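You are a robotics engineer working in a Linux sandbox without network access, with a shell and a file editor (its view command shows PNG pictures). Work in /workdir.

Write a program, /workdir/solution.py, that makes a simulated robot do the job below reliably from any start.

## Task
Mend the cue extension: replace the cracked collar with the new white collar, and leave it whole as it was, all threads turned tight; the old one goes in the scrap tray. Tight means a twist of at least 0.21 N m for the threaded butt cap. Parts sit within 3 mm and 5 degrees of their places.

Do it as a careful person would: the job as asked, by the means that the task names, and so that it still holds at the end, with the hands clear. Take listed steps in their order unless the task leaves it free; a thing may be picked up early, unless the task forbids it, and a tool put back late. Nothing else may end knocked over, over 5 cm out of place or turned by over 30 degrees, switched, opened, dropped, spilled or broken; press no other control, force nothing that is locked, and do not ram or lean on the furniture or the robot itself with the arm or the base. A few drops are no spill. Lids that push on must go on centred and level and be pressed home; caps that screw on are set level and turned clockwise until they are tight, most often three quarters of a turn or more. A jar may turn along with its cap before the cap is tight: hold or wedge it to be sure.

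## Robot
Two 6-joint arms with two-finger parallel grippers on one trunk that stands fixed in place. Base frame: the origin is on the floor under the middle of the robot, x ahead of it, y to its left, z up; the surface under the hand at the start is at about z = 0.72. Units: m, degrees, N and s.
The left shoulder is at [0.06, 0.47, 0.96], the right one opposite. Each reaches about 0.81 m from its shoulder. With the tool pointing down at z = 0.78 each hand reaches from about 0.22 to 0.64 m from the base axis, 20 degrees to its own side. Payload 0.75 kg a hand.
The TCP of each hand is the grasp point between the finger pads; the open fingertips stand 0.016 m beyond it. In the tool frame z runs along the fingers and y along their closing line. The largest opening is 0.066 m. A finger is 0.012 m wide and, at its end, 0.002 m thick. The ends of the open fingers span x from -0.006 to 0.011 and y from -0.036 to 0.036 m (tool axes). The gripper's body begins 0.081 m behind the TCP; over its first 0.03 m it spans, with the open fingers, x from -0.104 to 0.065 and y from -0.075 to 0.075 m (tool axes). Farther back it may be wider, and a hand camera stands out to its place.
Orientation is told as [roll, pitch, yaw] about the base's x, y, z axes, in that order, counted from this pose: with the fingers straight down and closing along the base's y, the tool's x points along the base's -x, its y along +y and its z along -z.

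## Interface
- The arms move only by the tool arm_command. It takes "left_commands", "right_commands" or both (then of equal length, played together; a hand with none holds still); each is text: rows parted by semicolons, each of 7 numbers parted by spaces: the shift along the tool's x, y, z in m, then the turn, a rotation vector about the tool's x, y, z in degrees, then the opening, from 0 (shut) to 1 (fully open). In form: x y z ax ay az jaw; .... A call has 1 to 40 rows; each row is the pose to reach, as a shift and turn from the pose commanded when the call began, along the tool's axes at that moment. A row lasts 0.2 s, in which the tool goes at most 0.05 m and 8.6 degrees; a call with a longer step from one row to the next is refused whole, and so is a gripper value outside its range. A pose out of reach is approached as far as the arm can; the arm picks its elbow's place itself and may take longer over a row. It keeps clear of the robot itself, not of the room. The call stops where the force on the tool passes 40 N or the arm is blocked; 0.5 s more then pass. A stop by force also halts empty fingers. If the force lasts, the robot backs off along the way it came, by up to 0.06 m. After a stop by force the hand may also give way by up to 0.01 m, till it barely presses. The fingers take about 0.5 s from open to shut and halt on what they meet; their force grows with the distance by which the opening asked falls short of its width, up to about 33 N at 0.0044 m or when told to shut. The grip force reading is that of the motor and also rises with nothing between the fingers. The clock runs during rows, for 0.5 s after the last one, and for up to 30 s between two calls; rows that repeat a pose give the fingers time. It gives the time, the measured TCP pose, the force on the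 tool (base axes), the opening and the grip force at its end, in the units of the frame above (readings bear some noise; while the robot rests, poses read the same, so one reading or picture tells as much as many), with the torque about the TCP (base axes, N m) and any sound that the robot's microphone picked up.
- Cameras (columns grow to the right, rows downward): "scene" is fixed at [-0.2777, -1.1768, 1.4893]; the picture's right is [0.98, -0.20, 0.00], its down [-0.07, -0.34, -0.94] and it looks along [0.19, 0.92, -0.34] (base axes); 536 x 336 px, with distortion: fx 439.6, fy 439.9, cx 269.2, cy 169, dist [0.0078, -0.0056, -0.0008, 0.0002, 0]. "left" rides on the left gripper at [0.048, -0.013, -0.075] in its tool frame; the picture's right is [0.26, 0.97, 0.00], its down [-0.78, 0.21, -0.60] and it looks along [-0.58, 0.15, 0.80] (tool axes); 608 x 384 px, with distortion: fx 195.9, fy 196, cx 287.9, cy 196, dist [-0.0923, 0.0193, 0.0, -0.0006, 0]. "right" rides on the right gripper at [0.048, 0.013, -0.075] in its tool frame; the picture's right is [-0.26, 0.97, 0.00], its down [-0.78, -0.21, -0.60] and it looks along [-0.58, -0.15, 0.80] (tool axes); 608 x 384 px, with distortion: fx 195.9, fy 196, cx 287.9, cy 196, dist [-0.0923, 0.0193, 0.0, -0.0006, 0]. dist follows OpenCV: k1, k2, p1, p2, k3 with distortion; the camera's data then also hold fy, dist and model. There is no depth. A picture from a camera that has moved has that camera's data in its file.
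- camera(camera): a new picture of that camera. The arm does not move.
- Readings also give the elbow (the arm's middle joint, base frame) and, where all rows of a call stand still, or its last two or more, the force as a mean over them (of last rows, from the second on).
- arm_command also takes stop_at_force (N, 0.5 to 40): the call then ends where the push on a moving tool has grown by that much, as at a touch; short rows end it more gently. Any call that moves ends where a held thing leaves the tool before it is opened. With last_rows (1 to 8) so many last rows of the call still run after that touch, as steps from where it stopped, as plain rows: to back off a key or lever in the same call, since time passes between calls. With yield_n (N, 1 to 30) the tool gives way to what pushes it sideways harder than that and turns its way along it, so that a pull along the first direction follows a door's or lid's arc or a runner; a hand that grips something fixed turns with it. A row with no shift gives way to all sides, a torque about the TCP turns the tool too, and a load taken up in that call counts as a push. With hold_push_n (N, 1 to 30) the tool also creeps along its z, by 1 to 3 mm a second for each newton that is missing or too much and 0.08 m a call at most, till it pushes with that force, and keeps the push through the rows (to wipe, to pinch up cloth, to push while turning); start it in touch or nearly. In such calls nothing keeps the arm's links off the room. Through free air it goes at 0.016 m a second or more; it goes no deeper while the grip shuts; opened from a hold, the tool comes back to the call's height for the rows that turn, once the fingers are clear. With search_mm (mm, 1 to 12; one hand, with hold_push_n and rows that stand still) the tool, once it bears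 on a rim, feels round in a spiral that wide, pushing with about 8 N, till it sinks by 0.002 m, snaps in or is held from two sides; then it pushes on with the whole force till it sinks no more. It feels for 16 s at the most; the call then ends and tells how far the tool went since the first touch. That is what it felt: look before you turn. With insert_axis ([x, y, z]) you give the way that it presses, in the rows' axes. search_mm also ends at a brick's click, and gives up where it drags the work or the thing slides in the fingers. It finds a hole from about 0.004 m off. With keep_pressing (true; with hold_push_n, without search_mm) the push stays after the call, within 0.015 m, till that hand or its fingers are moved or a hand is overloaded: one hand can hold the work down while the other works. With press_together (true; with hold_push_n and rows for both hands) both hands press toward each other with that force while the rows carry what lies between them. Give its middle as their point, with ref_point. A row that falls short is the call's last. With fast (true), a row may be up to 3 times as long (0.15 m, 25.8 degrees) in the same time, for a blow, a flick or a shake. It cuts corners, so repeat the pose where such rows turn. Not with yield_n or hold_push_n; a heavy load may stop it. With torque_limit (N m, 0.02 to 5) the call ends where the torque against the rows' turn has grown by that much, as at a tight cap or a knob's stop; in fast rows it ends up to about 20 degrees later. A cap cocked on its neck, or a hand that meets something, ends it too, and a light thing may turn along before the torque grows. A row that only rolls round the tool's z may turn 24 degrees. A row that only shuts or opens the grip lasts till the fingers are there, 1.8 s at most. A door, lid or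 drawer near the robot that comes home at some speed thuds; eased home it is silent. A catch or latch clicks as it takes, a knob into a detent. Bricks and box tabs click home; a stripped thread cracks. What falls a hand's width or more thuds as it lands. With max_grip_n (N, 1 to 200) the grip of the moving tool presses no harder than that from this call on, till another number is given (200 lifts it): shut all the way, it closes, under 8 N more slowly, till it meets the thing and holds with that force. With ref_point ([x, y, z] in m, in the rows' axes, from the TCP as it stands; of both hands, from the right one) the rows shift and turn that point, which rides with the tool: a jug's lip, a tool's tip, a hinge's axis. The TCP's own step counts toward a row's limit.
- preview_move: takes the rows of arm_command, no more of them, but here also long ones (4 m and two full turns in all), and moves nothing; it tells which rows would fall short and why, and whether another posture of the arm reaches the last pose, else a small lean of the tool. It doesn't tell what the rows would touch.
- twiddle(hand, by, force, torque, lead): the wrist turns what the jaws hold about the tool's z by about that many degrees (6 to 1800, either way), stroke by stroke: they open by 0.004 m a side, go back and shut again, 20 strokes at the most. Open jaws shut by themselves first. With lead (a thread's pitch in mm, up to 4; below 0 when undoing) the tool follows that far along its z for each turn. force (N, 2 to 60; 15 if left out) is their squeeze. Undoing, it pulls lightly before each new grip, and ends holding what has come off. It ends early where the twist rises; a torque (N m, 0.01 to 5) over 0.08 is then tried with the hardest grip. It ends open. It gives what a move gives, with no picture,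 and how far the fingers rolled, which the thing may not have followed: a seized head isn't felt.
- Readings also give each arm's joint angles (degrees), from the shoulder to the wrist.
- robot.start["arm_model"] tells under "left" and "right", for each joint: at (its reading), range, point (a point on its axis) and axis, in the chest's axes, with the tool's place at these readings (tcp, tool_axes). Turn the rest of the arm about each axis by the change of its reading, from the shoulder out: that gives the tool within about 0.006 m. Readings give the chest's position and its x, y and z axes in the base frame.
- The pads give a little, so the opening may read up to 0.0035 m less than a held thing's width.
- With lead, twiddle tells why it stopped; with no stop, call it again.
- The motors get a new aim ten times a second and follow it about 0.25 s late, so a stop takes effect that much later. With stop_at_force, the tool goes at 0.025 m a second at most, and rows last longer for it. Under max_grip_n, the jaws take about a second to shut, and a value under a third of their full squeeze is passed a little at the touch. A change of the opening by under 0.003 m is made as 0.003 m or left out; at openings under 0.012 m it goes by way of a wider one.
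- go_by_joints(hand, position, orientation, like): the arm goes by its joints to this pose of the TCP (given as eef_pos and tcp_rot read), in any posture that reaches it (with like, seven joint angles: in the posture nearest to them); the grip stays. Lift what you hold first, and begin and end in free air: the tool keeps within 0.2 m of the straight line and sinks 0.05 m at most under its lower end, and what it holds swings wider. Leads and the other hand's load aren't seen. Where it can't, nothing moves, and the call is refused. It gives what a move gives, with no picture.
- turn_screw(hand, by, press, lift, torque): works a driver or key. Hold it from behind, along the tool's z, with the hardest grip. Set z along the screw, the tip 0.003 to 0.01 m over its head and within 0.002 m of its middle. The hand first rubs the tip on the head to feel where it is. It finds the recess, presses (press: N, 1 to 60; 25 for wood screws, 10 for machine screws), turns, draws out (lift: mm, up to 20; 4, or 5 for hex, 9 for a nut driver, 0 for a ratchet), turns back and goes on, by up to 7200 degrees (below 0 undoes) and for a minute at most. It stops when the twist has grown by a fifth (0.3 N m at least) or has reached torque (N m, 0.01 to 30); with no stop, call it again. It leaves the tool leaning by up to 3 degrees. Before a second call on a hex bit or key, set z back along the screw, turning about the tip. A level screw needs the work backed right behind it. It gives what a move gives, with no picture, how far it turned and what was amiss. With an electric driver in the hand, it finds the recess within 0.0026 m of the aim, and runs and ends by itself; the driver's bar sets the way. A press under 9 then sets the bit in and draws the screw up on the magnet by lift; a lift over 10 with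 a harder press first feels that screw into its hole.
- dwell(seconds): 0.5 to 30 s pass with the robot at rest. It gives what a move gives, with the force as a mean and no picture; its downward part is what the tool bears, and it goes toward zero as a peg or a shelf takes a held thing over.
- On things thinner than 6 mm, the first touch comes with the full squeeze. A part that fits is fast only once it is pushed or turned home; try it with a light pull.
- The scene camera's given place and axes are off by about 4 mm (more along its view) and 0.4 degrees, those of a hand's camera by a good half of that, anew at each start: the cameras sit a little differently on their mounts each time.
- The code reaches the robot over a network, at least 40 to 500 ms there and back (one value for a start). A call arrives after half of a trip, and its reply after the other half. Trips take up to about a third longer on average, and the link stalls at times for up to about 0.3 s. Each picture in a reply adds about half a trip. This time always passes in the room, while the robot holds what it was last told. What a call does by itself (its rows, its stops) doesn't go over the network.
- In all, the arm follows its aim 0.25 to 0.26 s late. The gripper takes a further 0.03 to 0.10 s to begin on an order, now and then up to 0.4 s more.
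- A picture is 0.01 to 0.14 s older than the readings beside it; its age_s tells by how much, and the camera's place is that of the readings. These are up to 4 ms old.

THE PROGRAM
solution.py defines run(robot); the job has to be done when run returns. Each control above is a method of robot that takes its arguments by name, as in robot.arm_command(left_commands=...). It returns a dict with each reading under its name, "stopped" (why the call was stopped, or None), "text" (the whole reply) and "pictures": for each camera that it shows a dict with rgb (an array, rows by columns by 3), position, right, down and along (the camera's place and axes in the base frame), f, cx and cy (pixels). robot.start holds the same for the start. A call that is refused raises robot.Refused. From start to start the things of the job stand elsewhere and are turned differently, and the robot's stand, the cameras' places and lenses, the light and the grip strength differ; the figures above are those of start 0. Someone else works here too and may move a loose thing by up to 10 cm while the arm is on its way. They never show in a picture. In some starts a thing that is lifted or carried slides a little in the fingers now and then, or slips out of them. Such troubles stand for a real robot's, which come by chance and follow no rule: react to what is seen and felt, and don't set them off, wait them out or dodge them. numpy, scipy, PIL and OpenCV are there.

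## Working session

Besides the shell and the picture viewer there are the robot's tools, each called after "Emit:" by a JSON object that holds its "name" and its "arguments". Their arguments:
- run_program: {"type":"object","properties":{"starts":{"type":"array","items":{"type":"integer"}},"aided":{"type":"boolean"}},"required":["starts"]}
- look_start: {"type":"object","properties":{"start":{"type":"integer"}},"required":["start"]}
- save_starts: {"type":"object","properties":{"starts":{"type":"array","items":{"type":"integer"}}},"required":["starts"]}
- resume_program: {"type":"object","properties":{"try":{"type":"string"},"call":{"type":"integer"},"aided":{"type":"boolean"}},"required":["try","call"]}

Start 0 reads:
t: 0.0
left_eef_pos: [0.2775, 0.0806, 1.0884]
left_tcp_rot: [0.7, 0.5, -0.3]
left_ft_force: [-0.1, 0.2, -0.8]
left_wrist_torque: [-0.01, 0.0, 0.02]
left_gripper_width: 0.0661
left_gripper_force: 0.0
left_joint angles: [60.8, 19.4, 0.0, 58.1, 0.1, 103.4, 60.5]
left_elbow: [0.136, 0.3341, 1.2229]
right_eef_pos: [0.285, -0.2092, 1.1447]
right_tcp_rot: [-0.5, 0.6, 0.0]
right_ft_force: [-0.6, -0.6, -0.2]
right_wrist_torque: [-0.01, -0.02, -0.02]
right_gripper_width: 0.0661
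right_gripper_force: 0.0
right_joint angles: [49.2, 0.0, 0.0, 73.7, 0.1, 107.2, 49.1]
right_elbow: [0.0989, -0.425, 1.2601]
chest position: [-0.0001, 0.0001, 0.96]
chest axes: [[1.0, -0.0004, 0.0], [0.0004, 1.0, 0.0], [0.0, 0.0, 1.0]]
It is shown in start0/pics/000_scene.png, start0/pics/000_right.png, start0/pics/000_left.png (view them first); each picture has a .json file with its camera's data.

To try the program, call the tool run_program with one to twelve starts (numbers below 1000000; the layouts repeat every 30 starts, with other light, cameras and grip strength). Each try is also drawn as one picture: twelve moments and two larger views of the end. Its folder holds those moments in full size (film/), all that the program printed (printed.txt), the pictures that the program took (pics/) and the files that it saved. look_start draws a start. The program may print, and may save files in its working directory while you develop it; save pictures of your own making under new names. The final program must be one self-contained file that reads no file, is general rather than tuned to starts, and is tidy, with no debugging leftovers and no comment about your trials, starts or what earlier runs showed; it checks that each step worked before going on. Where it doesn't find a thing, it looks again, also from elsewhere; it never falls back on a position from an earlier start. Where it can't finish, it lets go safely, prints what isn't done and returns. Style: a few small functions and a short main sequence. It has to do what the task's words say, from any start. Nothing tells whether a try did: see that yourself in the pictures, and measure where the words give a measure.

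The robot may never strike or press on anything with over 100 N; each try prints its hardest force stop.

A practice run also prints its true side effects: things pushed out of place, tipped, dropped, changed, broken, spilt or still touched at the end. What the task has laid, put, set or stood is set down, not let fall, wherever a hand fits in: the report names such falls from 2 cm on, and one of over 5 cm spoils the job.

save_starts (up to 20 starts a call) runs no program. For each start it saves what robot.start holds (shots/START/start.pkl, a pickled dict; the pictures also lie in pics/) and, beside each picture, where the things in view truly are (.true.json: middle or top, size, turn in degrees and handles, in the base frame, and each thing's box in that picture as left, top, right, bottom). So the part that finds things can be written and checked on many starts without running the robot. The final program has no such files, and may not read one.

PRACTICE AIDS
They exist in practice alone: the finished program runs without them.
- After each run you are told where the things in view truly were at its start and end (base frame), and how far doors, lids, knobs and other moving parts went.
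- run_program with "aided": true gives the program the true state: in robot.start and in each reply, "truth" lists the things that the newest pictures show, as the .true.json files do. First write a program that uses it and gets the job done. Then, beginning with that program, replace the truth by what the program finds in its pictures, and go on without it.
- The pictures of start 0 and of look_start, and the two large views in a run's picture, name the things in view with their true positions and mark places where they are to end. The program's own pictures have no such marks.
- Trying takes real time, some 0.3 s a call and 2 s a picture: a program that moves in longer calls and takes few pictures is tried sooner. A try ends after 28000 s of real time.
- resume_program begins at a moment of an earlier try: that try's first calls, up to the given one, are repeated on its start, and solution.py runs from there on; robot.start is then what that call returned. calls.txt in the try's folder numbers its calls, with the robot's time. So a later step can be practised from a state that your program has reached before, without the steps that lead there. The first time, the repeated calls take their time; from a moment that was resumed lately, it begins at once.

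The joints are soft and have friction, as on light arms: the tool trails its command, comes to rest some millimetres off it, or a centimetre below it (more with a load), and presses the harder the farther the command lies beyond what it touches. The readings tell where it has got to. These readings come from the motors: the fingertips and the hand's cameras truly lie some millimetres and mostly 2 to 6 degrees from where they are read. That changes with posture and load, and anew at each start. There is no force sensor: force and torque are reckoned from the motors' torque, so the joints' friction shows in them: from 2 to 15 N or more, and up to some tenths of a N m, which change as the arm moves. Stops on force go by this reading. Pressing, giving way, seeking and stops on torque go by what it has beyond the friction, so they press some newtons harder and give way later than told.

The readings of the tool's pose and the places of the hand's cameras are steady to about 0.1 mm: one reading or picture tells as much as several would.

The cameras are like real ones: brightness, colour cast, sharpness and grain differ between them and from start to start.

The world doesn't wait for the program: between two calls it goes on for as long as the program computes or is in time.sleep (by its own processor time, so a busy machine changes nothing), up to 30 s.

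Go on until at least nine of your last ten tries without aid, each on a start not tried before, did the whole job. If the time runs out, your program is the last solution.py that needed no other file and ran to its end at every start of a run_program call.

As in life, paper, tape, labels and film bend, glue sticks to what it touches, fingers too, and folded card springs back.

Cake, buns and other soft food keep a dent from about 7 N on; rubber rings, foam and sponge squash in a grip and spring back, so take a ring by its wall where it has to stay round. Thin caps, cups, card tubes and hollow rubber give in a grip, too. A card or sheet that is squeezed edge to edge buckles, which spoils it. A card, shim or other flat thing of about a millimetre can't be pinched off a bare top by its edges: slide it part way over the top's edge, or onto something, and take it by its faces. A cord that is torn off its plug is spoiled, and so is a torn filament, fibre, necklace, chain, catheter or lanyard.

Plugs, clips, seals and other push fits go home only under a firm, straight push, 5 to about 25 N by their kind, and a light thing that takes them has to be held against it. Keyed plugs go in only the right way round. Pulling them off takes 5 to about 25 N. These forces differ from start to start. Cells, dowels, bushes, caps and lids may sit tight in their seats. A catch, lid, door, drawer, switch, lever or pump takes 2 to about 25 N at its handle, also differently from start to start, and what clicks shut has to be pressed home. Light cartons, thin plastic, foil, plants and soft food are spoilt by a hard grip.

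```bash
cd /workdir; ls -laR . | head -50; cat start0/pics/*.json; nproc; free -g; python3 -c "import cv2, scipy, numpy, sys; print(cv2.__version__, scipy.__version__, numpy.__version__, sys.version)"
```

```text
.:
total 16
drwxr-xr-x  4 agent agent 4096 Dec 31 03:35 .
drwxr-xr-x 22 root  root  4096 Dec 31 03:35 ..
drwxr-xr-x  2 agent agent 4096 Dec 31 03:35 pics
drwxr-xr-x  3 agent agent 4096 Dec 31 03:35 start0

./pics:
total 8
drwxr-xr-x 2 agent agent 4096 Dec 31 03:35 .
drwxr-xr-x 4 agent agent 4096 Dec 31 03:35 ..

./start0:
total 12
drwxr-xr-x 3 agent agent 4096 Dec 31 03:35 .
drwxr-xr-x 4 agent agent 4096 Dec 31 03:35 ..
drwxr-xr-x 2 agent agent 4096 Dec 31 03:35 pics

./start0/pics:
total 936
drwxr-xr-x 2 agent agent   4096 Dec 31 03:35 .
drwxr-xr-x 3 agent agent   4096 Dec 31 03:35 ..
-rw-r--r-- 1 agent agent    272 Jan  1  1970 000_left.json
-rw-r--r-- 1 agent agent 361118 Jan  1  1970 000_left.png
-rw-r--r-- 1 agent agent    274 Jan  1  1970 000_right.json
-rw-r--r-- 1 agent agent 281774 Jan  1  1970 000_right.png
-rw-r--r-- 1 agent agent    279 Jan  1  1970 000_scene.json
-rw-r--r-- 1 agent agent 289490 Jan  1  1970 000_scene.png
{"position": [0.2305, 0.0669, 1.164], "right": [-0.2502, 0.9681, 0.0133], "down": [0.7819, 0.1939, 0.5926], "along": [0.5711, 0.1586, -0.8054], "f": 195.9, "cx": 287.9, "cy": 196.0, "fy": 196.0, "dist": [-0.0923, 0.0193, 0.0, -0.0006, 0], "model": "radial", "age_s": 0.05}{"position": [0.2371, -0.1955, 1.2195], "right": [0.256, 0.9666, -0.0126], "down": [0.782, -0.1993, 0.5907], "along": [0.5684, -0.161, -0.8069], "f": 195.9, "cx": 287.9, "cy": 196.0, "fy": 196.0, "dist": [-0.0923, 0.0193, 0.0, -0.0006, 0], "model": "radial", "age_s": 0.032}{"position": [-0.2777, -1.1768, 1.4893], "right": [0.9788, -0.2048, 0.0], "down": [-0.0706, -0.3374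, -0.9387], "along": [0.1923, 0.9188, -0.3447], "f": 439.6, "cx": 269.2, "cy": 169.0, "fy": 439.9, "dist": [0.0078, -0.0056, -0.0008, 0.0002, 0], "model": "radial", "age_s": 0.023}2
               total        used        free      shared  buff/cache   available
Mem:               3           0           3           0           0           3
Swap:              0           0           0
4.12.0 1.16.1 2.3.5 3.13.15 (main, Aug  5 2026, 12:25:43) [GCC 15.3.0]
```

View /workdir/start0/pics/000_scene.png

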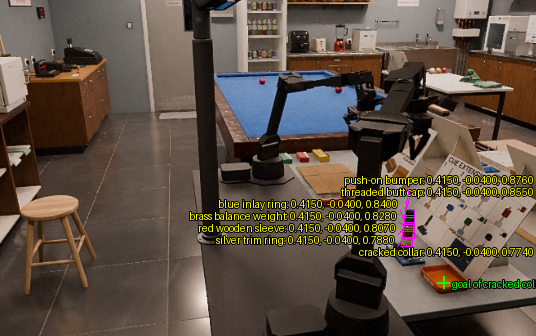

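View /workdir/start0/pics/000_right.png

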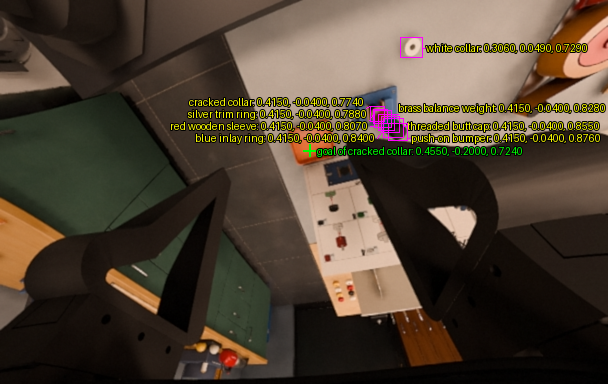

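View /workdir/start0/pics/000_left.png

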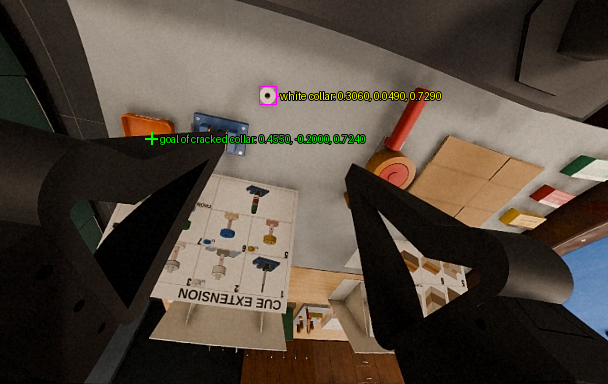

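Emit:
{"name": "save_starts", "arguments": {"starts": [0,1,2,3,4,5,6,7,8,9,10,11,12,13,14,15,16,17,18,19]}}

```text
shots/0: start.pkl, pics/000_scene.true.json, pics/000_right.true.json, pics/000_left.true.json
shots/1: start.pkl, pics/000_scene.true.json, pics/000_right.true.json, pics/000_left.true.json
shots/2: start.pkl, pics/000_scene.true.json, pics/000_right.true.json, pics/000_left.true.json
shots/3: start.pkl, pics/000_scene.true.json, pics/000_right.true.json, pics/000_left.true.json
shots/4: start.pkl, pics/000_scene.true.json, pics/000_right.true.json, pics/000_left.true.json
shots/5: start.pkl, pics/000_scene.true.json, pics/000_right.true.json, pics/000_left.true.json
shots/6: start.pkl, pics/000_scene.true.json, pics/000_right.true.json, pics/000_left.true.json
shots/7: start.pkl, pics/000_scene.true.json, pics/000_right.true.json, pics/000_left.true.json
shots/8: start.pkl, pics/000_scene.true.json, pics/000_right.true.json, pics/000_left.true.json
shots/9: start.pkl, pics/000_scene.true.json, pics/000_right.true.json, pics/000_left.true.json
shots/10: start.pkl, pics/000_scene.true.json, pics/000_right.true.json, pics/000_left.true.json
shots/11: start.pkl, pics/000_scene.true.json, pics/000_right.true.json, pics/000_left.true.json
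shots/12: start.pkl, pics/000_scene.true.json, pics/000_right.true.json, pics/000_left.true.json
shots/13: start.pkl, pics/000_scene.true.json, pics/000_right.true.json, pics/000_left.true.json
shots/14: start.pkl, pics/000_scene.true.json, pics/000_right.true.json, pics/000_left.true.json
shots/15: start.pkl, pics/000_scene.true.json, pics/000_right.true.json, pics/000_left.true.json
shots/16: start.pkl, pics/000_scene.true.json, pics/000_right.true.json, pics/000_left.true.json
shots/17: start.pkl, pics/000_scene.true.json, pics/000_right.true.json, pics/000_left.true.json
shots/18: start.pkl, pics/000_scene.true.json, pics/000_right.true.json, pics/000_left.true.json
shots/19: start.pkl, pics/000_scene.true.json, pics/000_right.true.json, pics/000_left.true.json
```

```bash
cd /workdir; ls -R shots | head -30; cat shots/0/pics/*.true.json
```

```text
shots:
0
1
10
11
12
13
14
15
16
17
18
19
2
3
4
5
6
7
8
9

shots/0:
pics
start.pkl

shots/0/pics:
000_left.json
000_left.png
000_left.true.json
{"time_s": 0.0, "things": [{"name": "white collar", "centre": [0.306, 0.049, 0.729], "size": [0.032, 0.03, 0.018], "yaw": 108.0, "tilt": 0, "foot_top_z": [0.72, 0.738], "box": [259, 86, 276, 104]}, {"name": "silver trim ring", "centre": [0.415, -0.04, 0.788], "size": [0.032, 0.03, 0.01], "yaw": -90.0, "tilt": 0, "foot_top_z": [0.783, 0.793]}, {"name": "red wooden sleeve", "centre": [0.415, -0.04, 0.807], "size": [0.032, 0.03, 0.028], "yaw": -90.0, "tilt": 0, "foot_top_z": [0.793, 0.821]}, {"name": "brass balance weight", "centre": [0.415, -0.04, 0.828], "size": [0.032, 0.03, 0.014], "yaw": -90.0, "tilt": 0, "foot_top_z": [0.821, 0.835]}, {"name": "blue inlay ring", "centre": [0.415, -0.04, 0.84], "size": [0.032, 0.03, 0.01], "yaw": -90.0, "tilt": 0, "foot_top_z": [0.835, 0.845]},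 {"name": "threaded butt cap", "centre": [0.415, -0.04, 0.855], "size": [0.032, 0.03, 0.02], "yaw": -90.0, "tilt": 0, "foot_top_z": [0.845, 0.865]}, {"name": "push-on bumper", "centre": [0.415, -0.04, 0.876], "size": [0.028, 0.028, 0.018], "yaw": -90.0, "tilt": 0, "foot_top_z": [0.867, 0.885]}, {"name": "cracked collar", "centre": [0.415, -0.04, 0.774], "size": [0.032, 0.03, 0.018], "yaw": -90.0, "tilt": 0, "foot_top_z": [0.765, 0.783]}, {"name": "scrap tray", "top": [0.455, -0.2, 0.724], "size": [0.1, 0.09], "yaw": -90.0}]}{"time_s": 0.0, "things": [{"name": "white collar", "centre": [0.306, 0.049, 0.729], "size": [0.032, 0.03, 0.018], "yaw": 108.0, "tilt": 0, "foot_top_z": [0.72, 0.738], "box": [400, 37, 422, 57]}, {"name": "silver trim ring", "centre": [0.415, -0.04, 0.788], "size": [0.032, 0.03, 0.01], "yaw": -90.0, "tilt": 0, "foot_top_z": [0.783, 0.793], "box": [373, 109, 387, 123]}, {"name": "red wooden sleeve", "centre": [0.415, -0.04, 0.807], "size": [0.032, 0.03, 0.028], "yaw": -90.0, "tilt": 0, "foot_top_z": [0.793, 0.821], "box": [374, 110, 391, 127]}, {"name": "brass balance weight", "centre": [0.415, -0.04, 0.828], "size": [0.032, 0.03, 0.014], "yaw": -90.0, "tilt": 0, "foot_top_z": [0.821, 0.835], "box": [378, 114, 394, 130]}, {"name": "blue inlay ring", "centre": [0.415, -0.04, 0.84], "size": [0.032, 0.03, 0.01], "yaw": -90.0, "tilt": 0, "foot_top_z": [0.835, 0.845], "box": [381, 116, 399, 132]}, {"name": "threaded butt cap", "centre": [0.415, -0.04, 0.855], "size": [0.032, 0.03, 0.02], "yaw": -90.0, "tilt": 0, "foot_top_z": [0.845, 0.865], "box": [383, 118, 403, 137]}, {"name": "push-on bumper", "centre": [0.415, -0.04, 0.876], "size": [0.028, 0.028, 0.018], "yaw": -90.0, "tilt": 0, "foot_top_z": [0.867, 0.885], "box": [388, 123, 407, 140]}, {"name": "cracked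 collar", "centre": [0.415, -0.04, 0.774], "size": [0.032, 0.03, 0.018], "yaw": -90.0, "tilt": 0, "foot_top_z": [0.765, 0.783], "box": [370, 106, 384, 121]}, {"name": "scrap tray", "top": [0.455, -0.2, 0.724], "size": [0.1, 0.09], "yaw": -90.0}]}{"time_s": 0.0, "things": [{"name": "white collar", "centre": [0.306, 0.049, 0.729], "size": [0.032, 0.03, 0.018], "yaw": 108.0, "tilt": 0, "foot_top_z": [0.72, 0.738]}, {"name": "silver trim ring", "centre": [0.415, -0.04, 0.788], "size": [0.032, 0.03, 0.01], "yaw": -90.0, "tilt": 0, "foot_top_z": [0.783, 0.793], "box": [401, 237, 412, 241]}, {"name": "red wooden sleeve", "centre": [0.415, -0.04, 0.807], "size": [0.032, 0.03, 0.028], "yaw": -90.0, "tilt": 0, "foot_top_z": [0.793, 0.821], "box": [402, 229, 414, 238]}, {"name": "brass balance weight", "centre": [0.415, -0.04, 0.828], "size": [0.032, 0.03, 0.014], "yaw": -90.0, "tilt": 0, "foot_top_z": [0.821, 0.835], "box": [403, 224, 414, 231]}, {"name": "blue inlay ring", "centre": [0.415, -0.04, 0.84], "size": [0.032, 0.03, 0.01], "yaw": -90.0, "tilt": 0, "foot_top_z": [0.835, 0.845], "box": [404, 222, 414, 227]}, {"name": "threaded butt cap", "centre": [0.415, -0.04, 0.855], "size": [0.032, 0.03, 0.02], "yaw": -90.0, "tilt": 0, "foot_top_z": [0.845, 0.865], "box": [404, 215, 414, 224]}, {"name": "push-on bumper", "centre": [0.415, -0.04, 0.876], "size": [0.028, 0.028, 0.018], "yaw": -90.0, "tilt": 0, "foot_top_z": [0.867, 0.885], "box": [405, 209, 414, 217]}, {"name": "cracked collar", "centre": [0.415, -0.04, 0.774], "size": [0.032, 0.03, 0.018], "yaw": -90.0, "tilt": 0, "foot_top_z": [0.765, 0.783], "box": [401, 238, 412, 246]}, {"name": "scrap tray", "top": [0.455, -0.2, 0.724], "size": [0.1, 0.09], "yaw": -90.0}]}
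```

Emit:
{"name": "save_starts", "arguments": {"starts": [20,21,22,23,24,25,26,27,28,29]}}

```text
shots/20: start.pkl, pics/000_scene.true.json, pics/000_right.true.json, pics/000_left.true.json
shots/21: start.pkl, pics/000_scene.true.json, pics/000_right.true.json, pics/000_left.true.json
shots/22: start.pkl, pics/000_scene.true.json, pics/000_right.true.json, pics/000_left.true.json
shots/23: start.pkl, pics/000_scene.true.json, pics/000_right.true.json, pics/000_left.true.json
shots/24: start.pkl, pics/000_scene.true.json, pics/000_right.true.json, pics/000_left.true.json
shots/25: start.pkl, pics/000_scene.true.json, pics/000_right.true.json, pics/000_left.true.json
shots/26: start.pkl, pics/000_scene.true.json, pics/000_right.true.json, pics/000_left.true.json
shots/27: start.pkl, pics/000_scene.true.json, pics/000_right.true.json, pics/000_left.true.json
shots/28: start.pkl, pics/000_scene.true.json, pics/000_right.true.json, pics/000_left.true.json
shots/29: start.pkl, pics/000_scene.true.json, pics/000_right.true.json, pics/000_left.true.json
```

```bash
cd /workdir; cat > /tmp/a.py <<'E'
import json,pickle,glob
for s in range(20):
    t=json.load(open(f'shots/{s}/pics/000_left.true.json'))['things']
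    st=pickle.load(open(f'shots/{s}/start.pkl','rb'))
    print('---',s, st['left_eef_pos'], st['right_eef_pos'], st['pictures']['scene']['position'], st['chest position'])
    for x in sorted(t,key=lambda x:x.get('foot_top_z',[0])[0]):
        print('   ',x['name'],x.get('centre',x.get('top')),x['size'],x['yaw'],x.get('foot_top_z'))
print(st.keys())
print(st['text'] if 'text' in st else None)
print(st['arm_model'])
print({k:(v if k!='rgb' else v.shape) for k,v in st['pictures']['left'].items()})
E
python3 /tmp/a.py
```

```text
--- 0 [0.2775, 0.0806, 1.0884] [0.285, -0.2092, 1.1447] [-0.2777 -1.1768  1.4893] [-0.0001, 0.0001, 0.96]
    scrap tray [0.455, -0.2, 0.724] [0.1, 0.09] -90.0 None
    white collar [0.306, 0.049, 0.729] [0.032, 0.03, 0.018] 108.0 [0.72, 0.738]
    cracked collar [0.415, -0.04, 0.774] [0.032, 0.03, 0.018] -90.0 [0.765, 0.783]
    silver trim ring [0.415, -0.04, 0.788] [0.032, 0.03, 0.01] -90.0 [0.783, 0.793]
    red wooden sleeve [0.415, -0.04, 0.807] [0.032, 0.03, 0.028] -90.0 [0.793, 0.821]
    brass balance weight [0.415, -0.04, 0.828] [0.032, 0.03, 0.014] -90.0 [0.821, 0.835]
    blue inlay ring [0.415, -0.04, 0.84] [0.032, 0.03, 0.01] -90.0 [0.835, 0.845]
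    threaded butt cap [0.415, -0.04, 0.855] [0.032, 0.03, 0.02] -90.0 [0.845, 0.865]
    push-on bumper [0.415, -0.04, 0.876] [0.028, 0.028, 0.018] -90.0 [0.867, 0.885]
--- 1 [0.3407, 0.0906, 1.0339] [0.3147, -0.1605, 1.0347] [-0.1286 -0.0037  1.5022] [0.0001, -0.0002, 0.9598]
    scrap tray [0.334, 0.114, 0.724] [0.1, 0.09] -108.0 None
    white collar [0.312, -0.135, 0.729] [0.032, 0.03, 0.018] 48.0 [0.72, 0.738]
    orange scrap tray [0.334, 0.114, 0.732] [0.11, 0.1, 0.025] -108.0 [0.72, 0.745]
    red tape gun [0.364, 0.365, 0.749] [0.307, 0.125, 0.058] 0.0 [0.72, 0.778]
    cracked collar [0.415, -0.04, 0.774] [0.032, 0.03, 0.018] -90.0 [0.765, 0.783]
    silver trim ring [0.415, -0.04, 0.788] [0.032, 0.03, 0.01] -90.0 [0.783, 0.793]
    red wooden sleeve [0.415, -0.04, 0.807] [0.032, 0.03, 0.028] -90.0 [0.793, 0.821]
    brass balance weight [0.415, -0.04, 0.828] [0.032, 0.03, 0.014] -90.0 [0.821, 0.835]
    blue inlay ring [0.415, -0.04, 0.84] [0.032, 0.03, 0.01] -90.0 [0.835, 0.845]
    threaded butt cap [0.415, -0.04, 0.855] [0.032, 0.03, 0.02] -90.0 [0.845, 0.865]
    push-on bumper [0.415, -0.04, 0.876] [0.028, 0.028, 0.018] -90.0 [0.867, 0.885]
--- 2 [0.3421, 0.2397, 1.0677] [0.3376, -0.1005, 1.0341] [-0.7532 -0.6297  1.8391] [-0.0002, -0.0001, 0.96]
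    scrap tray [0.455, -0.1, 0.724] [0.1, 0.09] -90.0 None
    white collar [0.293, 0.145, 0.729] [0.032, 0.03, 0.018] -57.0 [0.72, 0.738]
    orange scrap tray [0.455, -0.1, 0.732] [0.11, 0.1, 0.025] -90.0 [0.72, 0.745]
    red tape gun [0.364, 0.465, 0.749] [0.307, 0.125, 0.058] 0.0 [0.72, 0.778]
    cracked collar [0.415, 0.06, 0.774] [0.032, 0.03, 0.018] -90.0 [0.765, 0.783]
    silver trim ring [0.415, 0.06, 0.788] [0.032, 0.03, 0.01] -90.0 [0.783, 0.793]
    red wooden sleeve [0.415, 0.06, 0.807] [0.032, 0.03, 0.028] -90.0 [0.793, 0.821]
    brass balance weight [0.415, 0.06, 0.828] [0.032, 0.03, 0.014] -90.0 [0.821, 0.835]
    blue inlay ring [0.415, 0.06, 0.84] [0.032, 0.03, 0.01] -90.0 [0.835, 0.845]
    threaded butt cap [0.415, 0.06, 0.855] [0.032, 0.03, 0.02] -90.0 [0.845, 0.865]
    push-on bumper [0.415, 0.06, 0.876] [0.028, 0.028, 0.018] -90.0 [0.867, 0.885]
--- 3 [0.3583, 0.2703, 1.0718] [0.2885, 0.0021, 1.0329] [-0.8606 -0.8841  1.8598] [0.0, -0.0002, 0.96]
    scrap tray [0.505, 0.0, 0.724] [0.1, 0.09] -90.0 None
    white collar [0.4, 0.309, 0.729] [0.032, 0.03, 0.018] 147.0 [0.72, 0.738]
    orange scrap tray [0.505, 0.0, 0.732] [0.11, 0.1, 0.025] -90.0 [0.72, 0.745]
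    cue extension leaflet [0.716, 0.228, 0.853] [0.42, 0.193, 0.265] -101.0 [0.72, 0.985]
    red tape gun [0.414, 0.565, 0.749] [0.307, 0.125, 0.058] 0.0 [0.72, 0.778]
    cracked collar [0.465, 0.16, 0.774] [0.032, 0.03, 0.018] -90.0 [0.765, 0.783]
    silver trim ring [0.465, 0.16, 0.788] [0.032, 0.03, 0.01] -90.0 [0.783, 0.793]
    red wooden sleeve [0.465, 0.16, 0.807] [0.032, 0.03, 0.028] -90.0 [0.793, 0.821]
    threaded butt cap [0.465, 0.16, 0.855] [0.032, 0.03, 0.02] -90.0 [0.845, 0.865]
    push-on bumper [0.465, 0.16, 0.876] [0.028, 0.028, 0.018] -90.0 [0.867, 0.885]
--- 4 [0.2957, 0.1941, 1.0996] [0.2798, -0.0711, 1.0856] [-0.4894 -0.7196  1.4936] [-0.0001, -0.0, 0.9601]
    scrap tray [0.455, -0.1, 0.724] [0.1, 0.09] -90.0 None
    white collar [0.519, 0.235, 0.729] [0.032, 0.03, 0.018] 131.0 [0.72, 0.738]
    orange scrap tray [0.455, -0.1, 0.732] [0.11, 0.1, 0.025] -90.0 [0.72, 0.745]
    cracked collar [0.415, 0.06, 0.774] [0.032, 0.03, 0.018] -90.0 [0.765, 0.783]
    red wooden sleeve [0.415, 0.06, 0.807] [0.032, 0.03, 0.028] -90.0 [0.793, 0.821]
    brass balance weight [0.415, 0.06, 0.828] [0.032, 0.03, 0.014] -90.0 [0.821, 0.835]
    threaded butt cap [0.415, 0.06, 0.855] [0.032, 0.03, 0.02] -90.0 [0.845, 0.865]
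    push-on bumper [0.415, 0.06, 0.876] [0.028, 0.028, 0.018] -90.0 [0.867, 0.885]
--- 5 [0.3107, 0.1679, 1.0696] [0.2839, -0.0524, 1.0769] [ 0.1214 -0.9306  1.8953] [0.0001, -0.0, 0.9599]
    scrap tray [0.455, -0.1, 0.724] [0.1, 0.09] -90.0 None
    white collar [0.409, 0.183, 0.729] [0.032, 0.03, 0.018] -56.0 [0.72, 0.738]
    orange scrap tray [0.455, -0.1, 0.732] [0.11, 0.1, 0.025] -90.0 [0.72, 0.745]
    red tape gun [0.364, 0.465, 0.749] [0.307, 0.125, 0.058] 0.0 [0.72, 0.778]
    cracked collar [0.415, 0.06, 0.774] [0.032, 0.03, 0.018] -90.0 [0.765, 0.783]
    silver trim ring [0.415, 0.06, 0.788] [0.032, 0.03, 0.01] -90.0 [0.783, 0.793]
    red wooden sleeve [0.415, 0.06, 0.807] [0.032, 0.03, 0.028] -90.0 [0.793, 0.821]
    brass balance weight [0.415, 0.06, 0.828] [0.032, 0.03, 0.014] -90.0 [0.821, 0.835]
    threaded butt cap [0.415, 0.06, 0.855] [0.032, 0.03, 0.02] -90.0 [0.845, 0.865]
    push-on bumper [0.415, 0.06, 0.876] [0.028, 0.028, 0.018] -90.0 [0.867, 0.885]
--- 6 [0.357, 0.217, 1.0641] [0.3293, -0.1257, 1.0339] [-0.7797 -0.6934  1.5799] [0.0001, -0.0, 0.9599]
    scrap tray [0.455, -0.1, 0.724] [0.1, 0.09] -90.0 None
    white collar [0.384, 0.153, 0.729] [0.032, 0.03, 0.018] 163.0 [0.72, 0.738]
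    orange scrap tray [0.455, -0.1, 0.732] [0.11, 0.1, 0.025] -90.0 [0.72, 0.745]
    red tape gun [0.364, 0.465, 0.749] [0.307, 0.125, 0.058] 0.0 [0.72, 0.778]
    cue extension leaflet [0.683, 0.119, 0.853] [0.42, 0.193, 0.265] -71.0 [0.72, 0.985]
    cracked collar [0.415, 0.06, 0.774] [0.032, 0.03, 0.018] -90.0 [0.765, 0.783]
    silver trim ring [0.415, 0.06, 0.788] [0.032, 0.03, 0.01] -90.0 [0.783, 0.793]
    red wooden sleeve [0.415, 0.06, 0.807] [0.032, 0.03, 0.028] -90.0 [0.793, 0.821]
    brass balance weight [0.415, 0.06, 0.828] [0.032, 0.03, 0.014] -90.0 [0.821, 0.835]
    blue inlay ring [0.415, 0.06, 0.84] [0.032, 0.03, 0.01] -90.0 [0.835, 0.845]
    threaded butt cap [0.415, 0.06, 0.855] [0.032, 0.03, 0.02] -90.0 [0.845, 0.865]
    push-on bumper [0.415, 0.06, 0.876] [0.028, 0.028, 0.018] -90.0 [0.867, 0.885]
--- 7 [0.4295, 0.3395, 1.0345] [0.2885, -0.0025, 1.0326] [-1.4539 -0.6726  2.1419] [0.0002, 0.0, 0.9601]
    scrap tray [0.505, 0.0, 0.724] [0.1, 0.09] -90.0 None
    white collar [0.467, 0.294, 0.729] [0.032, 0.03, 0.018] 134.0 [0.72, 0.738]
    red tape gun [0.414, 0.565, 0.749] [0.307, 0.125, 0.058] 0.0 [0.72, 0.778]
    orange scrap tray [0.505, 0.0, 0.732] [0.11, 0.1, 0.025] -90.0 [0.72, 0.745]
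    cue extension leaflet [0.729, 0.259, 0.853] [0.42, 0.193, 0.265] -74.0 [0.72, 0.985]
    cracked collar [0.465, 0.16, 0.774] [0.032, 0.03, 0.018] -90.0 [0.765, 0.783]
    silver trim ring [0.465, 0.16, 0.788] [0.032, 0.03, 0.01] -90.0 [0.783, 0.793]
    red wooden sleeve [0.465, 0.16, 0.807] [0.032, 0.03, 0.028] -90.0 [0.793, 0.821]
    brass balance weight [0.465, 0.16, 0.828] [0.032, 0.03, 0.014] -90.0 [0.821, 0.835]
    blue inlay ring [0.465, 0.16, 0.84] [0.032, 0.03, 0.01] -90.0 [0.835, 0.845]
    threaded butt cap [0.465, 0.16, 0.855] [0.032, 0.03, 0.02] -90.0 [0.845, 0.865]
    push-on bumper [0.465, 0.16, 0.876] [0.028, 0.028, 0.018] -90.0 [0.867, 0.885]
--- 8 [0.3411, 0.2417, 1.0916] [0.2825, -0.059, 1.0833] [-1.5464  5.5179  1.9543] [0.0, 0.0001, 0.9599]
    scrap tray [0.455, -0.1, 0.724] [0.1, 0.09] -90.0 None
    white collar [0.237, 0.15, 0.729] [0.032, 0.03, 0.018] 142.0 [0.72, 0.738]
    orange scrap tray [0.455, -0.1, 0.732] [0.11, 0.1, 0.025] -90.0 [0.72, 0.745]
    red tape gun [0.364, 0.465, 0.749] [0.307, 0.125, 0.058] 0.0 [0.72, 0.778]
    cracked collar [0.415, 0.06, 0.774] [0.032, 0.03, 0.018] -90.0 [0.765, 0.783]
    silver trim ring [0.415, 0.06, 0.788] [0.032, 0.03, 0.01] -90.0 [0.783, 0.793]
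    red wooden sleeve [0.415, 0.06, 0.807] [0.032, 0.03, 0.028] -90.0 [0.793, 0.821]
    brass balance weight [0.415, 0.06, 0.828] [0.032, 0.03, 0.014] -90.0 [0.821, 0.835]
    blue inlay ring [0.415, 0.06, 0.84] [0.032, 0.03, 0.01] -90.0 [0.835, 0.845]
    threaded butt cap [0.415, 0.06, 0.855] [0.032, 0.03, 0.02] -90.0 [0.845, 0.865]
    push-on bumper [0.415, 0.06, 0.876] [0.028, 0.028, 0.018] -90.0 [0.867, 0.885]
--- 9 [0.2851, 0.2101, 1.1453] [0.3468, -0.0648, 1.0329] [-0.9703 -0.6291  1.6209] [-0.0001, 0.0001, 0.9601]
    scrap tray [0.505, -0.05, 0.724] [0.1, 0.09] -90.0 None
    white collar [0.318, 0.177, 0.729] [0.032, 0.03, 0.018] -174.0 [0.72, 0.738]
    orange scrap tray [0.505, -0.05, 0.732] [0.11, 0.1, 0.025] -90.0 [0.72, 0.745]
    cracked collar [0.465, 0.11, 0.774] [0.032, 0.03, 0.018] -90.0 [0.765, 0.783]
    silver trim ring [0.465, 0.11, 0.788] [0.032, 0.03, 0.01] -90.0 [0.783, 0.793]
    red wooden sleeve [0.465, 0.11, 0.807] [0.032, 0.03, 0.028] -90.0 [0.793, 0.821]
    brass balance weight [0.465, 0.11, 0.828] [0.032, 0.03, 0.014] -90.0 [0.821, 0.835]
    blue inlay ring [0.465, 0.11, 0.84] [0.032, 0.03, 0.01] -90.0 [0.835, 0.845]
    threaded butt cap [0.465, 0.11, 0.855] [0.032, 0.03, 0.02] -90.0 [0.845, 0.865]
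    push-on bumper [0.465, 0.11, 0.876] [0.028, 0.028, 0.018] -90.0 [0.867, 0.885]
--- 10 [0.3026, 0.1839, 1.1023] [0.3477, -0.058, 1.0328] [-1.0448 -0.5831  1.6024] [-0.0002, 0.0001, 0.96]
    scrap tray [0.505, -0.05, 0.724] [0.1, 0.09] -90.0 None
    white collar [0.376, 0.168, 0.729] [0.032, 0.03, 0.018] 116.0 [0.72, 0.738]
    orange scrap tray [0.505, -0.05, 0.732] [0.11, 0.1, 0.025] -90.0 [0.72, 0.745]
    cracked collar [0.465, 0.11, 0.774] [0.032, 0.03, 0.018] -90.0 [0.765, 0.783]
    silver trim ring [0.465, 0.11, 0.788] [0.032, 0.03, 0.01] -90.0 [0.783, 0.793]
    red wooden sleeve [0.465, 0.11, 0.807] [0.032, 0.03, 0.028] -90.0 [0.793, 0.821]
    brass balance weight [0.465, 0.11, 0.828] [0.032, 0.03, 0.014] -90.0 [0.821, 0.835]
    blue inlay ring [0.465, 0.11, 0.84] [0.032, 0.03, 0.01] -90.0 [0.835, 0.845]
    threaded butt cap [0.465, 0.11, 0.855] [0.032, 0.03, 0.02] -90.0 [0.845, 0.865]
    push-on bumper [0.465, 0.11, 0.876] [0.028, 0.028, 0.018] -90.0 [0.867, 0.885]
--- 11 [0.3083, 0.1739, 1.0795] [0.2792, -0.0732, 1.0849] [-0.1945 -1.3603  1.7806] [-0.0001, -0.0, 0.96]
    scrap tray [0.505, -0.05, 0.724] [0.1, 0.09] -90.0 None
    white collar [0.308, 0.11, 0.729] [0.032, 0.03, 0.018] -88.0 [0.72, 0.738]
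    orange scrap tray [0.505, -0.05, 0.732] [0.11, 0.1, 0.025] -90.0 [0.72, 0.745]
    cracked collar [0.465, 0.11, 0.774] [0.032, 0.03, 0.018] -90.0 [0.765, 0.783]
    silver trim ring [0.465, 0.11, 0.788] [0.032, 0.03, 0.01] -90.0 [0.783, 0.793]
    red wooden sleeve [0.465, 0.11, 0.807] [0.032, 0.03, 0.028] -90.0 [0.793, 0.821]
    brass balance weight [0.465, 0.11, 0.828] [0.032, 0.03, 0.014] -90.0 [0.821, 0.835]
    blue inlay ring [0.465, 0.11, 0.84] [0.032, 0.03, 0.01] -90.0 [0.835, 0.845]
    threaded butt cap [0.465, 0.11, 0.855] [0.032, 0.03, 0.02] -90.0 [0.845, 0.865]
    push-on bumper [0.465, 0.11, 0.876] [0.028, 0.028, 0.018] -90.0 [0.867, 0.885]
--- 12 [0.3472, 0.2321, 1.0558] [0.2853, -0.0442, 1.0792] [-1.1936 -0.7768  2.2221] [-0.0001, -0.0001, 0.9601]
    scrap tray [0.505, -0.05, 0.724] [0.1, 0.09] -90.0 None
    white collar [0.327, 0.14, 0.729] [0.032, 0.03, 0.018] -173.0 [0.72, 0.738]
    orange scrap tray [0.505, -0.05, 0.732] [0.11, 0.1, 0.025] -90.0 [0.72, 0.745]
    red tape gun [0.414, 0.515, 0.749] [0.307, 0.125, 0.058] 0.0 [0.72, 0.778]
    cracked collar [0.465, 0.11, 0.774] [0.032, 0.03, 0.018] -90.0 [0.765, 0.783]
--- 13 [0.3555, 0.2188, 1.0651] [0.2771, -0.0809, 1.0877] [-1.5542 -0.2969  2.0963] [0.0, 0.0, 0.9599]
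    scrap tray [0.505, -0.05, 0.724] [0.1, 0.09] -90.0 None
    white collar [0.294, 0.145, 0.729] [0.032, 0.03, 0.018] -162.0 [0.72, 0.738]
    orange scrap tray [0.505, -0.05, 0.732] [0.11, 0.1, 0.025] -90.0 [0.72, 0.745]
    red tape gun [0.414, 0.515, 0.749] [0.307, 0.125, 0.058] 0.0 [0.72, 0.778]
--- 14 [0.3136, 0.1635, 1.0809] [0.2816, -0.0649, 1.0794] [-1.0601 -0.631   1.7137] [-0.0001, 0.0002, 0.96]
    scrap tray [0.505, -0.1, 0.724] [0.1, 0.09] -90.0 None
    white collar [0.395, 0.138, 0.729] [0.032, 0.03, 0.018] 110.0 [0.72, 0.738]
    orange scrap tray [0.505, -0.1, 0.732] [0.11, 0.1, 0.025] -90.0 [0.72, 0.745]
    cracked collar [0.465, 0.06, 0.774] [0.032, 0.03, 0.018] -90.0 [0.765, 0.783]
    silver trim ring [0.465, 0.06, 0.788] [0.032, 0.03, 0.01] -90.0 [0.783, 0.793]
    red wooden sleeve [0.465, 0.06, 0.807] [0.032, 0.03, 0.028] -90.0 [0.793, 0.821]
    brass balance weight [0.465, 0.06, 0.828] [0.032, 0.03, 0.014] -90.0 [0.821, 0.835]
    blue inlay ring [0.465, 0.06, 0.84] [0.032, 0.03, 0.01] -90.0 [0.835, 0.845]
    threaded butt cap [0.465, 0.06, 0.855] [0.032, 0.03, 0.02] -90.0 [0.845, 0.865]
    push-on bumper [0.465, 0.06, 0.876] [0.028, 0.028, 0.018] -90.0 [0.867, 0.885]
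--- 15 [0.2804, 0.069, 1.0843] [0.314, -0.1594, 1.0346] [-0.6511 -0.8067  1.5753] [0.0001, 0.0001, 0.96]
    scrap tray [0.455, -0.2, 0.724] [0.1, 0.09] -90.0 None
    white collar [0.323, 0.131, 0.729] [0.032, 0.03, 0.018] -164.0 [0.72, 0.738]
    orange scrap tray [0.455, -0.2, 0.732] [0.11, 0.1, 0.025] -90.0 [0.72, 0.745]
    cracked collar [0.415, -0.04, 0.774] [0.032, 0.03, 0.018] -90.0 [0.765, 0.783]
    silver trim ring [0.415, -0.04, 0.788] [0.032, 0.03, 0.01] -90.0 [0.783, 0.793]
    red wooden sleeve [0.415, -0.04, 0.807] [0.032, 0.03, 0.028] -90.0 [0.793, 0.821]
    brass balance weight [0.415, -0.04, 0.828] [0.032, 0.03, 0.014] -90.0 [0.821, 0.835]
    blue inlay ring [0.415, -0.04, 0.84] [0.032, 0.03, 0.01] -90.0 [0.835, 0.845]
    threaded butt cap [0.415, -0.04, 0.855] [0.032, 0.03, 0.02] -90.0 [0.845, 0.865]
    push-on bumper [0.415, -0.04, 0.876] [0.028, 0.028, 0.018] -90.0 [0.867, 0.885]
--- 16 [0.3232, 0.1434, 1.0344] [0.3297, -0.1238, 1.0338] [-0.7682 -0.6773  1.7195] [0.0001, -0.0, 0.9599]
    scrap tray [0.455, -0.1, 0.724] [0.1, 0.09] -90.0 None
    white collar [0.339, -0.085, 0.729] [0.032, 0.03, 0.018] -173.0 [0.72, 0.738]
    orange scrap tray [0.455, -0.1, 0.732] [0.11, 0.1, 0.025] -90.0 [0.72, 0.745]
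    cue extension leaflet [0.641, 0.046, 0.853] [0.42, 0.193, 0.265] -89.0 [0.72, 0.985]
    red tape gun [0.364, 0.465, 0.749] [0.307, 0.125, 0.058] 0.0 [0.72, 0.778]
    cracked collar [0.415, 0.06, 0.774] [0.032, 0.03, 0.018] -90.0 [0.765, 0.783]
    silver trim ring [0.415, 0.06, 0.788] [0.032, 0.03, 0.01] -90.0 [0.783, 0.793]
    red wooden sleeve [0.415, 0.06, 0.807] [0.032, 0.03, 0.028] -90.0 [0.793, 0.821]
    brass balance weight [0.415, 0.06, 0.828] [0.032, 0.03, 0.014] -90.0 [0.821, 0.835]
    blue inlay ring [0.415, 0.06, 0.84] [0.032, 0.03, 0.01] -90.0 [0.835, 0.845]
    threaded butt cap [0.415, 0.06, 0.855] [0.032, 0.03, 0.02] -90.0 [0.845, 0.865]
    push-on bumper [0.415, 0.06, 0.876] [0.028, 0.028, 0.018] -90.0 [0.867, 0.885]
--- 17 [0.3053, 0.1781, 1.1005] [0.2866, -0.0291, 1.0813] [-1.2522 -0.4494  1.9623] [0.0, 0.0, 0.96]
    scrap tray [0.505, -0.05, 0.724] [0.1, 0.09] -90.0 None
    white collar [0.484, 0.25, 0.729] [0.032, 0.03, 0.018] 42.0 [0.72, 0.738]
    orange scrap tray [0.505, -0.05, 0.732] [0.11, 0.1, 0.025] -90.0 [0.72, 0.745]
    cracked collar [0.465, 0.11, 0.774] [0.032, 0.03, 0.018] -90.0 [0.765, 0.783]
    silver trim ring [0.465, 0.11, 0.788] [0.032, 0.03, 0.01] -90.0 [0.783, 0.793]
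    red wooden sleeve [0.465, 0.11, 0.807] [0.032, 0.03, 0.028] -90.0 [0.793, 0.821]
    brass balance weight [0.465, 0.11, 0.828] [0.032, 0.03, 0.014] -90.0 [0.821, 0.835]
    blue inlay ring [0.465, 0.11, 0.84] [0.032, 0.03, 0.01] -90.0 [0.835, 0.845]
    threaded butt cap [0.465, 0.11, 0.855] [0.032, 0.03, 0.02] -90.0 [0.845, 0.865]
    push-on bumper [0.465, 0.11, 0.876] [0.028, 0.028, 0.018] -90.0 [0.867, 0.885]
--- 18 [0.3018, 0.1849, 1.1081] [0.3413, -0.088, 1.0335] [-0.4488 -0.7261  1.462 ] [-0.0001, 0.0001, 0.9598]
    scrap tray [0.455, -0.1, 0.724] [0.1, 0.09] -90.0 None
    white collar [0.329, 0.15, 0.729] [0.032, 0.03, 0.018] -63.0 [0.72, 0.738]
    orange scrap tray [0.455, -0.1, 0.732] [0.11, 0.1, 0.025] -90.0 [0.72, 0.745]
    cue extension leaflet [0.675, 0.075, 0.853] [0.42, 0.193, 0.265] -105.0 [0.72, 0.985]
    cracked collar [0.415, 0.06, 0.774] [0.032, 0.03, 0.018] -90.0 [0.765, 0.783]
    silver trim ring [0.415, 0.06, 0.788] [0.032, 0.03, 0.01] -90.0 [0.783, 0.793]
    red wooden sleeve [0.415, 0.06, 0.807] [0.032, 0.03, 0.028] -90.0 [0.793, 0.821]
    brass balance weight [0.415, 0.06, 0.828] [0.032, 0.03, 0.014] -90.0 [0.821, 0.835]
    blue inlay ring [0.415, 0.06, 0.84] [0.032, 0.03, 0.01] -90.0 [0.835, 0.845]
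    threaded butt cap [0.415, 0.06, 0.855] [0.032, 0.03, 0.02] -90.0 [0.845, 0.865]
    push-on bumper [0.415, 0.06, 0.876] [0.028, 0.028, 0.018] -90.0 [0.867, 0.885]
--- 19 [0.3247, 0.1379, 1.0342] [0.2743, -0.0899, 1.0831] [-0.4617 -1.4371  1.7392] [0.0001, 0.0, 0.96]
    scrap tray [0.455, -0.1, 0.724] [0.1, 0.09] -90.0 None
    white collar [0.322, -0.057, 0.729] [0.032, 0.03, 0.018] 0.0 [0.72, 0.738]
    orange scrap tray [0.455, -0.1, 0.732] [0.11, 0.1, 0.025] -90.0 [0.72, 0.745]
    cue extension leaflet [0.694, 0.097, 0.853] [0.42, 0.193, 0.265] -97.0 [0.72, 0.985]
    red tape gun [0.364, 0.465, 0.749] [0.307, 0.125, 0.058] 0.0 [0.72, 0.778]
    cracked collar [0.415, 0.06, 0.774] [0.032, 0.03, 0.018] -90.0 [0.765, 0.783]
    silver trim ring [0.415, 0.06, 0.788] [0.032, 0.03, 0.01] -90.0 [0.783, 0.793]
    red wooden sleeve [0.415, 0.06, 0.807] [0.032, 0.03, 0.028] -90.0 [0.793, 0.821]
    brass balance weight [0.415, 0.06, 0.828] [0.032, 0.03, 0.014] -90.0 [0.821, 0.835]
    blue inlay ring [0.415, 0.06, 0.84] [0.032, 0.03, 0.01] -90.0 [0.835, 0.845]
    threaded butt cap [0.415, 0.06, 0.855] [0.032, 0.03, 0.02] -90.0 [0.845, 0.865]
    push-on bumper [0.415, 0.06, 0.876] [0.028, 0.028, 0.018] -90.0 [0.867, 0.885]
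dict_keys(['stopped', 'text', 't', 'left_eef_pos', 'left_tcp_rot', 'left_ft_force', 'left_wrist_torque', 'left_gripper_width', 'left_gripper_force', 'left_joint angles', 'left_elbow', 'right_eef_pos', 'right_tcp_rot', 'right_ft_force', 'right_wrist_torque', 'right_gripper_width', 'right_gripper_force', 'right_joint angles', 'right_elbow', 'chest position', 'chest axes', 'pictures', 'arm_model'])
t: 0.0
left_eef_pos: [0.3247, 0.1379, 1.0342]
left_tcp_rot: [0.8, 0.6, -0.3]
left_ft_force: [-0.1, -0.1, -0.2]
left_wrist_torque: [-0.07, -0.03, 0.02]
left_gripper_width: 0.066
left_gripper_force: 0.1
left_joint angles: [51.4, 13.5, 0.0, 77.2, 0.0, 90.3, 51.1]
left_elbow: [0.1401, 0.37, 1.2379]
right_eef_pos: [0.2743, -0.0899, 1.0831]
right_tcp_rot: [-0.8, 0.5, 0.3]
right_ft_force: [-0.5, -0.4, -1.2]
right_wrist_torque: [0.03, -0.07, -0.02]
right_gripper_width: 0.066
right_gripper_force: 0.2
right_joint angles: [60.6, 17.0, 0.0, 62.8, 0.1, 101.2, 60.2]
right_elbow: [0.1309, -0.3439, 1.2298]
chest position: [0.0001, 0.0, 0.96]
chest axes: [[1.0, -0.0004, 0.0], [0.0004, 1.0, 0.0], [0.0, 0.0, 1.0]]
{'left': {'at': [51.43, 13.5, 0.01, 77.23, 0.02, 90.25, 51.13], 'range': [[-175.0, 175.0], [-104.0, 70.0], [0.0, 0.0], [2.0, 178.0], [-175.0, 175.0], [-105.0, 126.0], [-175.0, 175.0]], 'point': [[0.06, 0.47, -0.0481], [0.06, 0.47, 0.0], [0.06, 0.47, 0.0], [0.1398, 0.37, 0.2778], [0.2645, 0.2136, 0.2752], [0.3268, 0.1354, 0.274], [0.3257, 0.1368, 0.1692]], 'axis': [[0.0, 0.0, -1.0], [0.7818, 0.6235, 0.0], [0.0, 0.0, 0.0], [0.7818, 0.6235, 0.0], [-0.6235, 0.7818, 0.0128], [0.7818, 0.6235, -0.0003], [0.011, -0.0133, 0.9999]], 'slides': [False, False, False, False, False, False, False], 'tcp': [0.3247, 0.1381, 0.0742], 'tool_axes': [[-0.9999, 0.0043, 0.0102], [0.0045, 0.9999, 0.0132], [-0.0102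, 0.0133, -0.9999]]}, 'right': {'at': [60.57, 16.97, 0.0, 62.81, 0.08, 101.18, 60.25], 'range': [[-175.0, 175.0], [-104.0, 70.0], [0.0, 0.0], [2.0, 178.0], [-175.0, 175.0], [-105.0, 126.0], [-175.0, 175.0]], 'point': [[0.06, -0.47, -0.048], [0.06, -0.47, 0.0], [0.06, -0.47, 0.0], [0.131, -0.3441, 0.2695], [0.2277, -0.1727, 0.305], [0.2761, -0.087, 0.3228], [0.2751, -0.0884, 0.218]], 'axis': [[0.0, 0.0, 1.0], [-0.8709, 0.4914, 0.0], [0.0, 0.0, 0.0], [-0.8709, 0.4914, 0.0], [0.4836, 0.8571, 0.1774], [-0.8711, 0.4912, 0.0014], [-0.0095, -0.014, -0.9999]], 'slides': [False, False, False, False, False, False, False], 'tcp': [0.2743, -0.0898, 0.123], 'tool_axes': [[-1.0, -0.005, 0.0087], [-0.0051, 0.9999, -0.0139], [-0.0087, -0.014, -0.9999]]}}
{'position': array([0.2783, 0.1246, 1.11  ]), 'right': array([-0.2535,  0.9672,  0.0155]), 'down': array([0.7824, 0.1956, 0.5912]), 'along': array([ 0.5688,  0.1621, -0.8063]), 'f': 195.9, 'cx': 287.9, 'cy': 196.0, 'fy': 196.0, 'dist': array([-0.0923,  0.0193,  0.    , -0.0006,  0.    ]), 'model': 'radial', 'age_s': 0.052, 'rgb': (384, 608, 3)}
```

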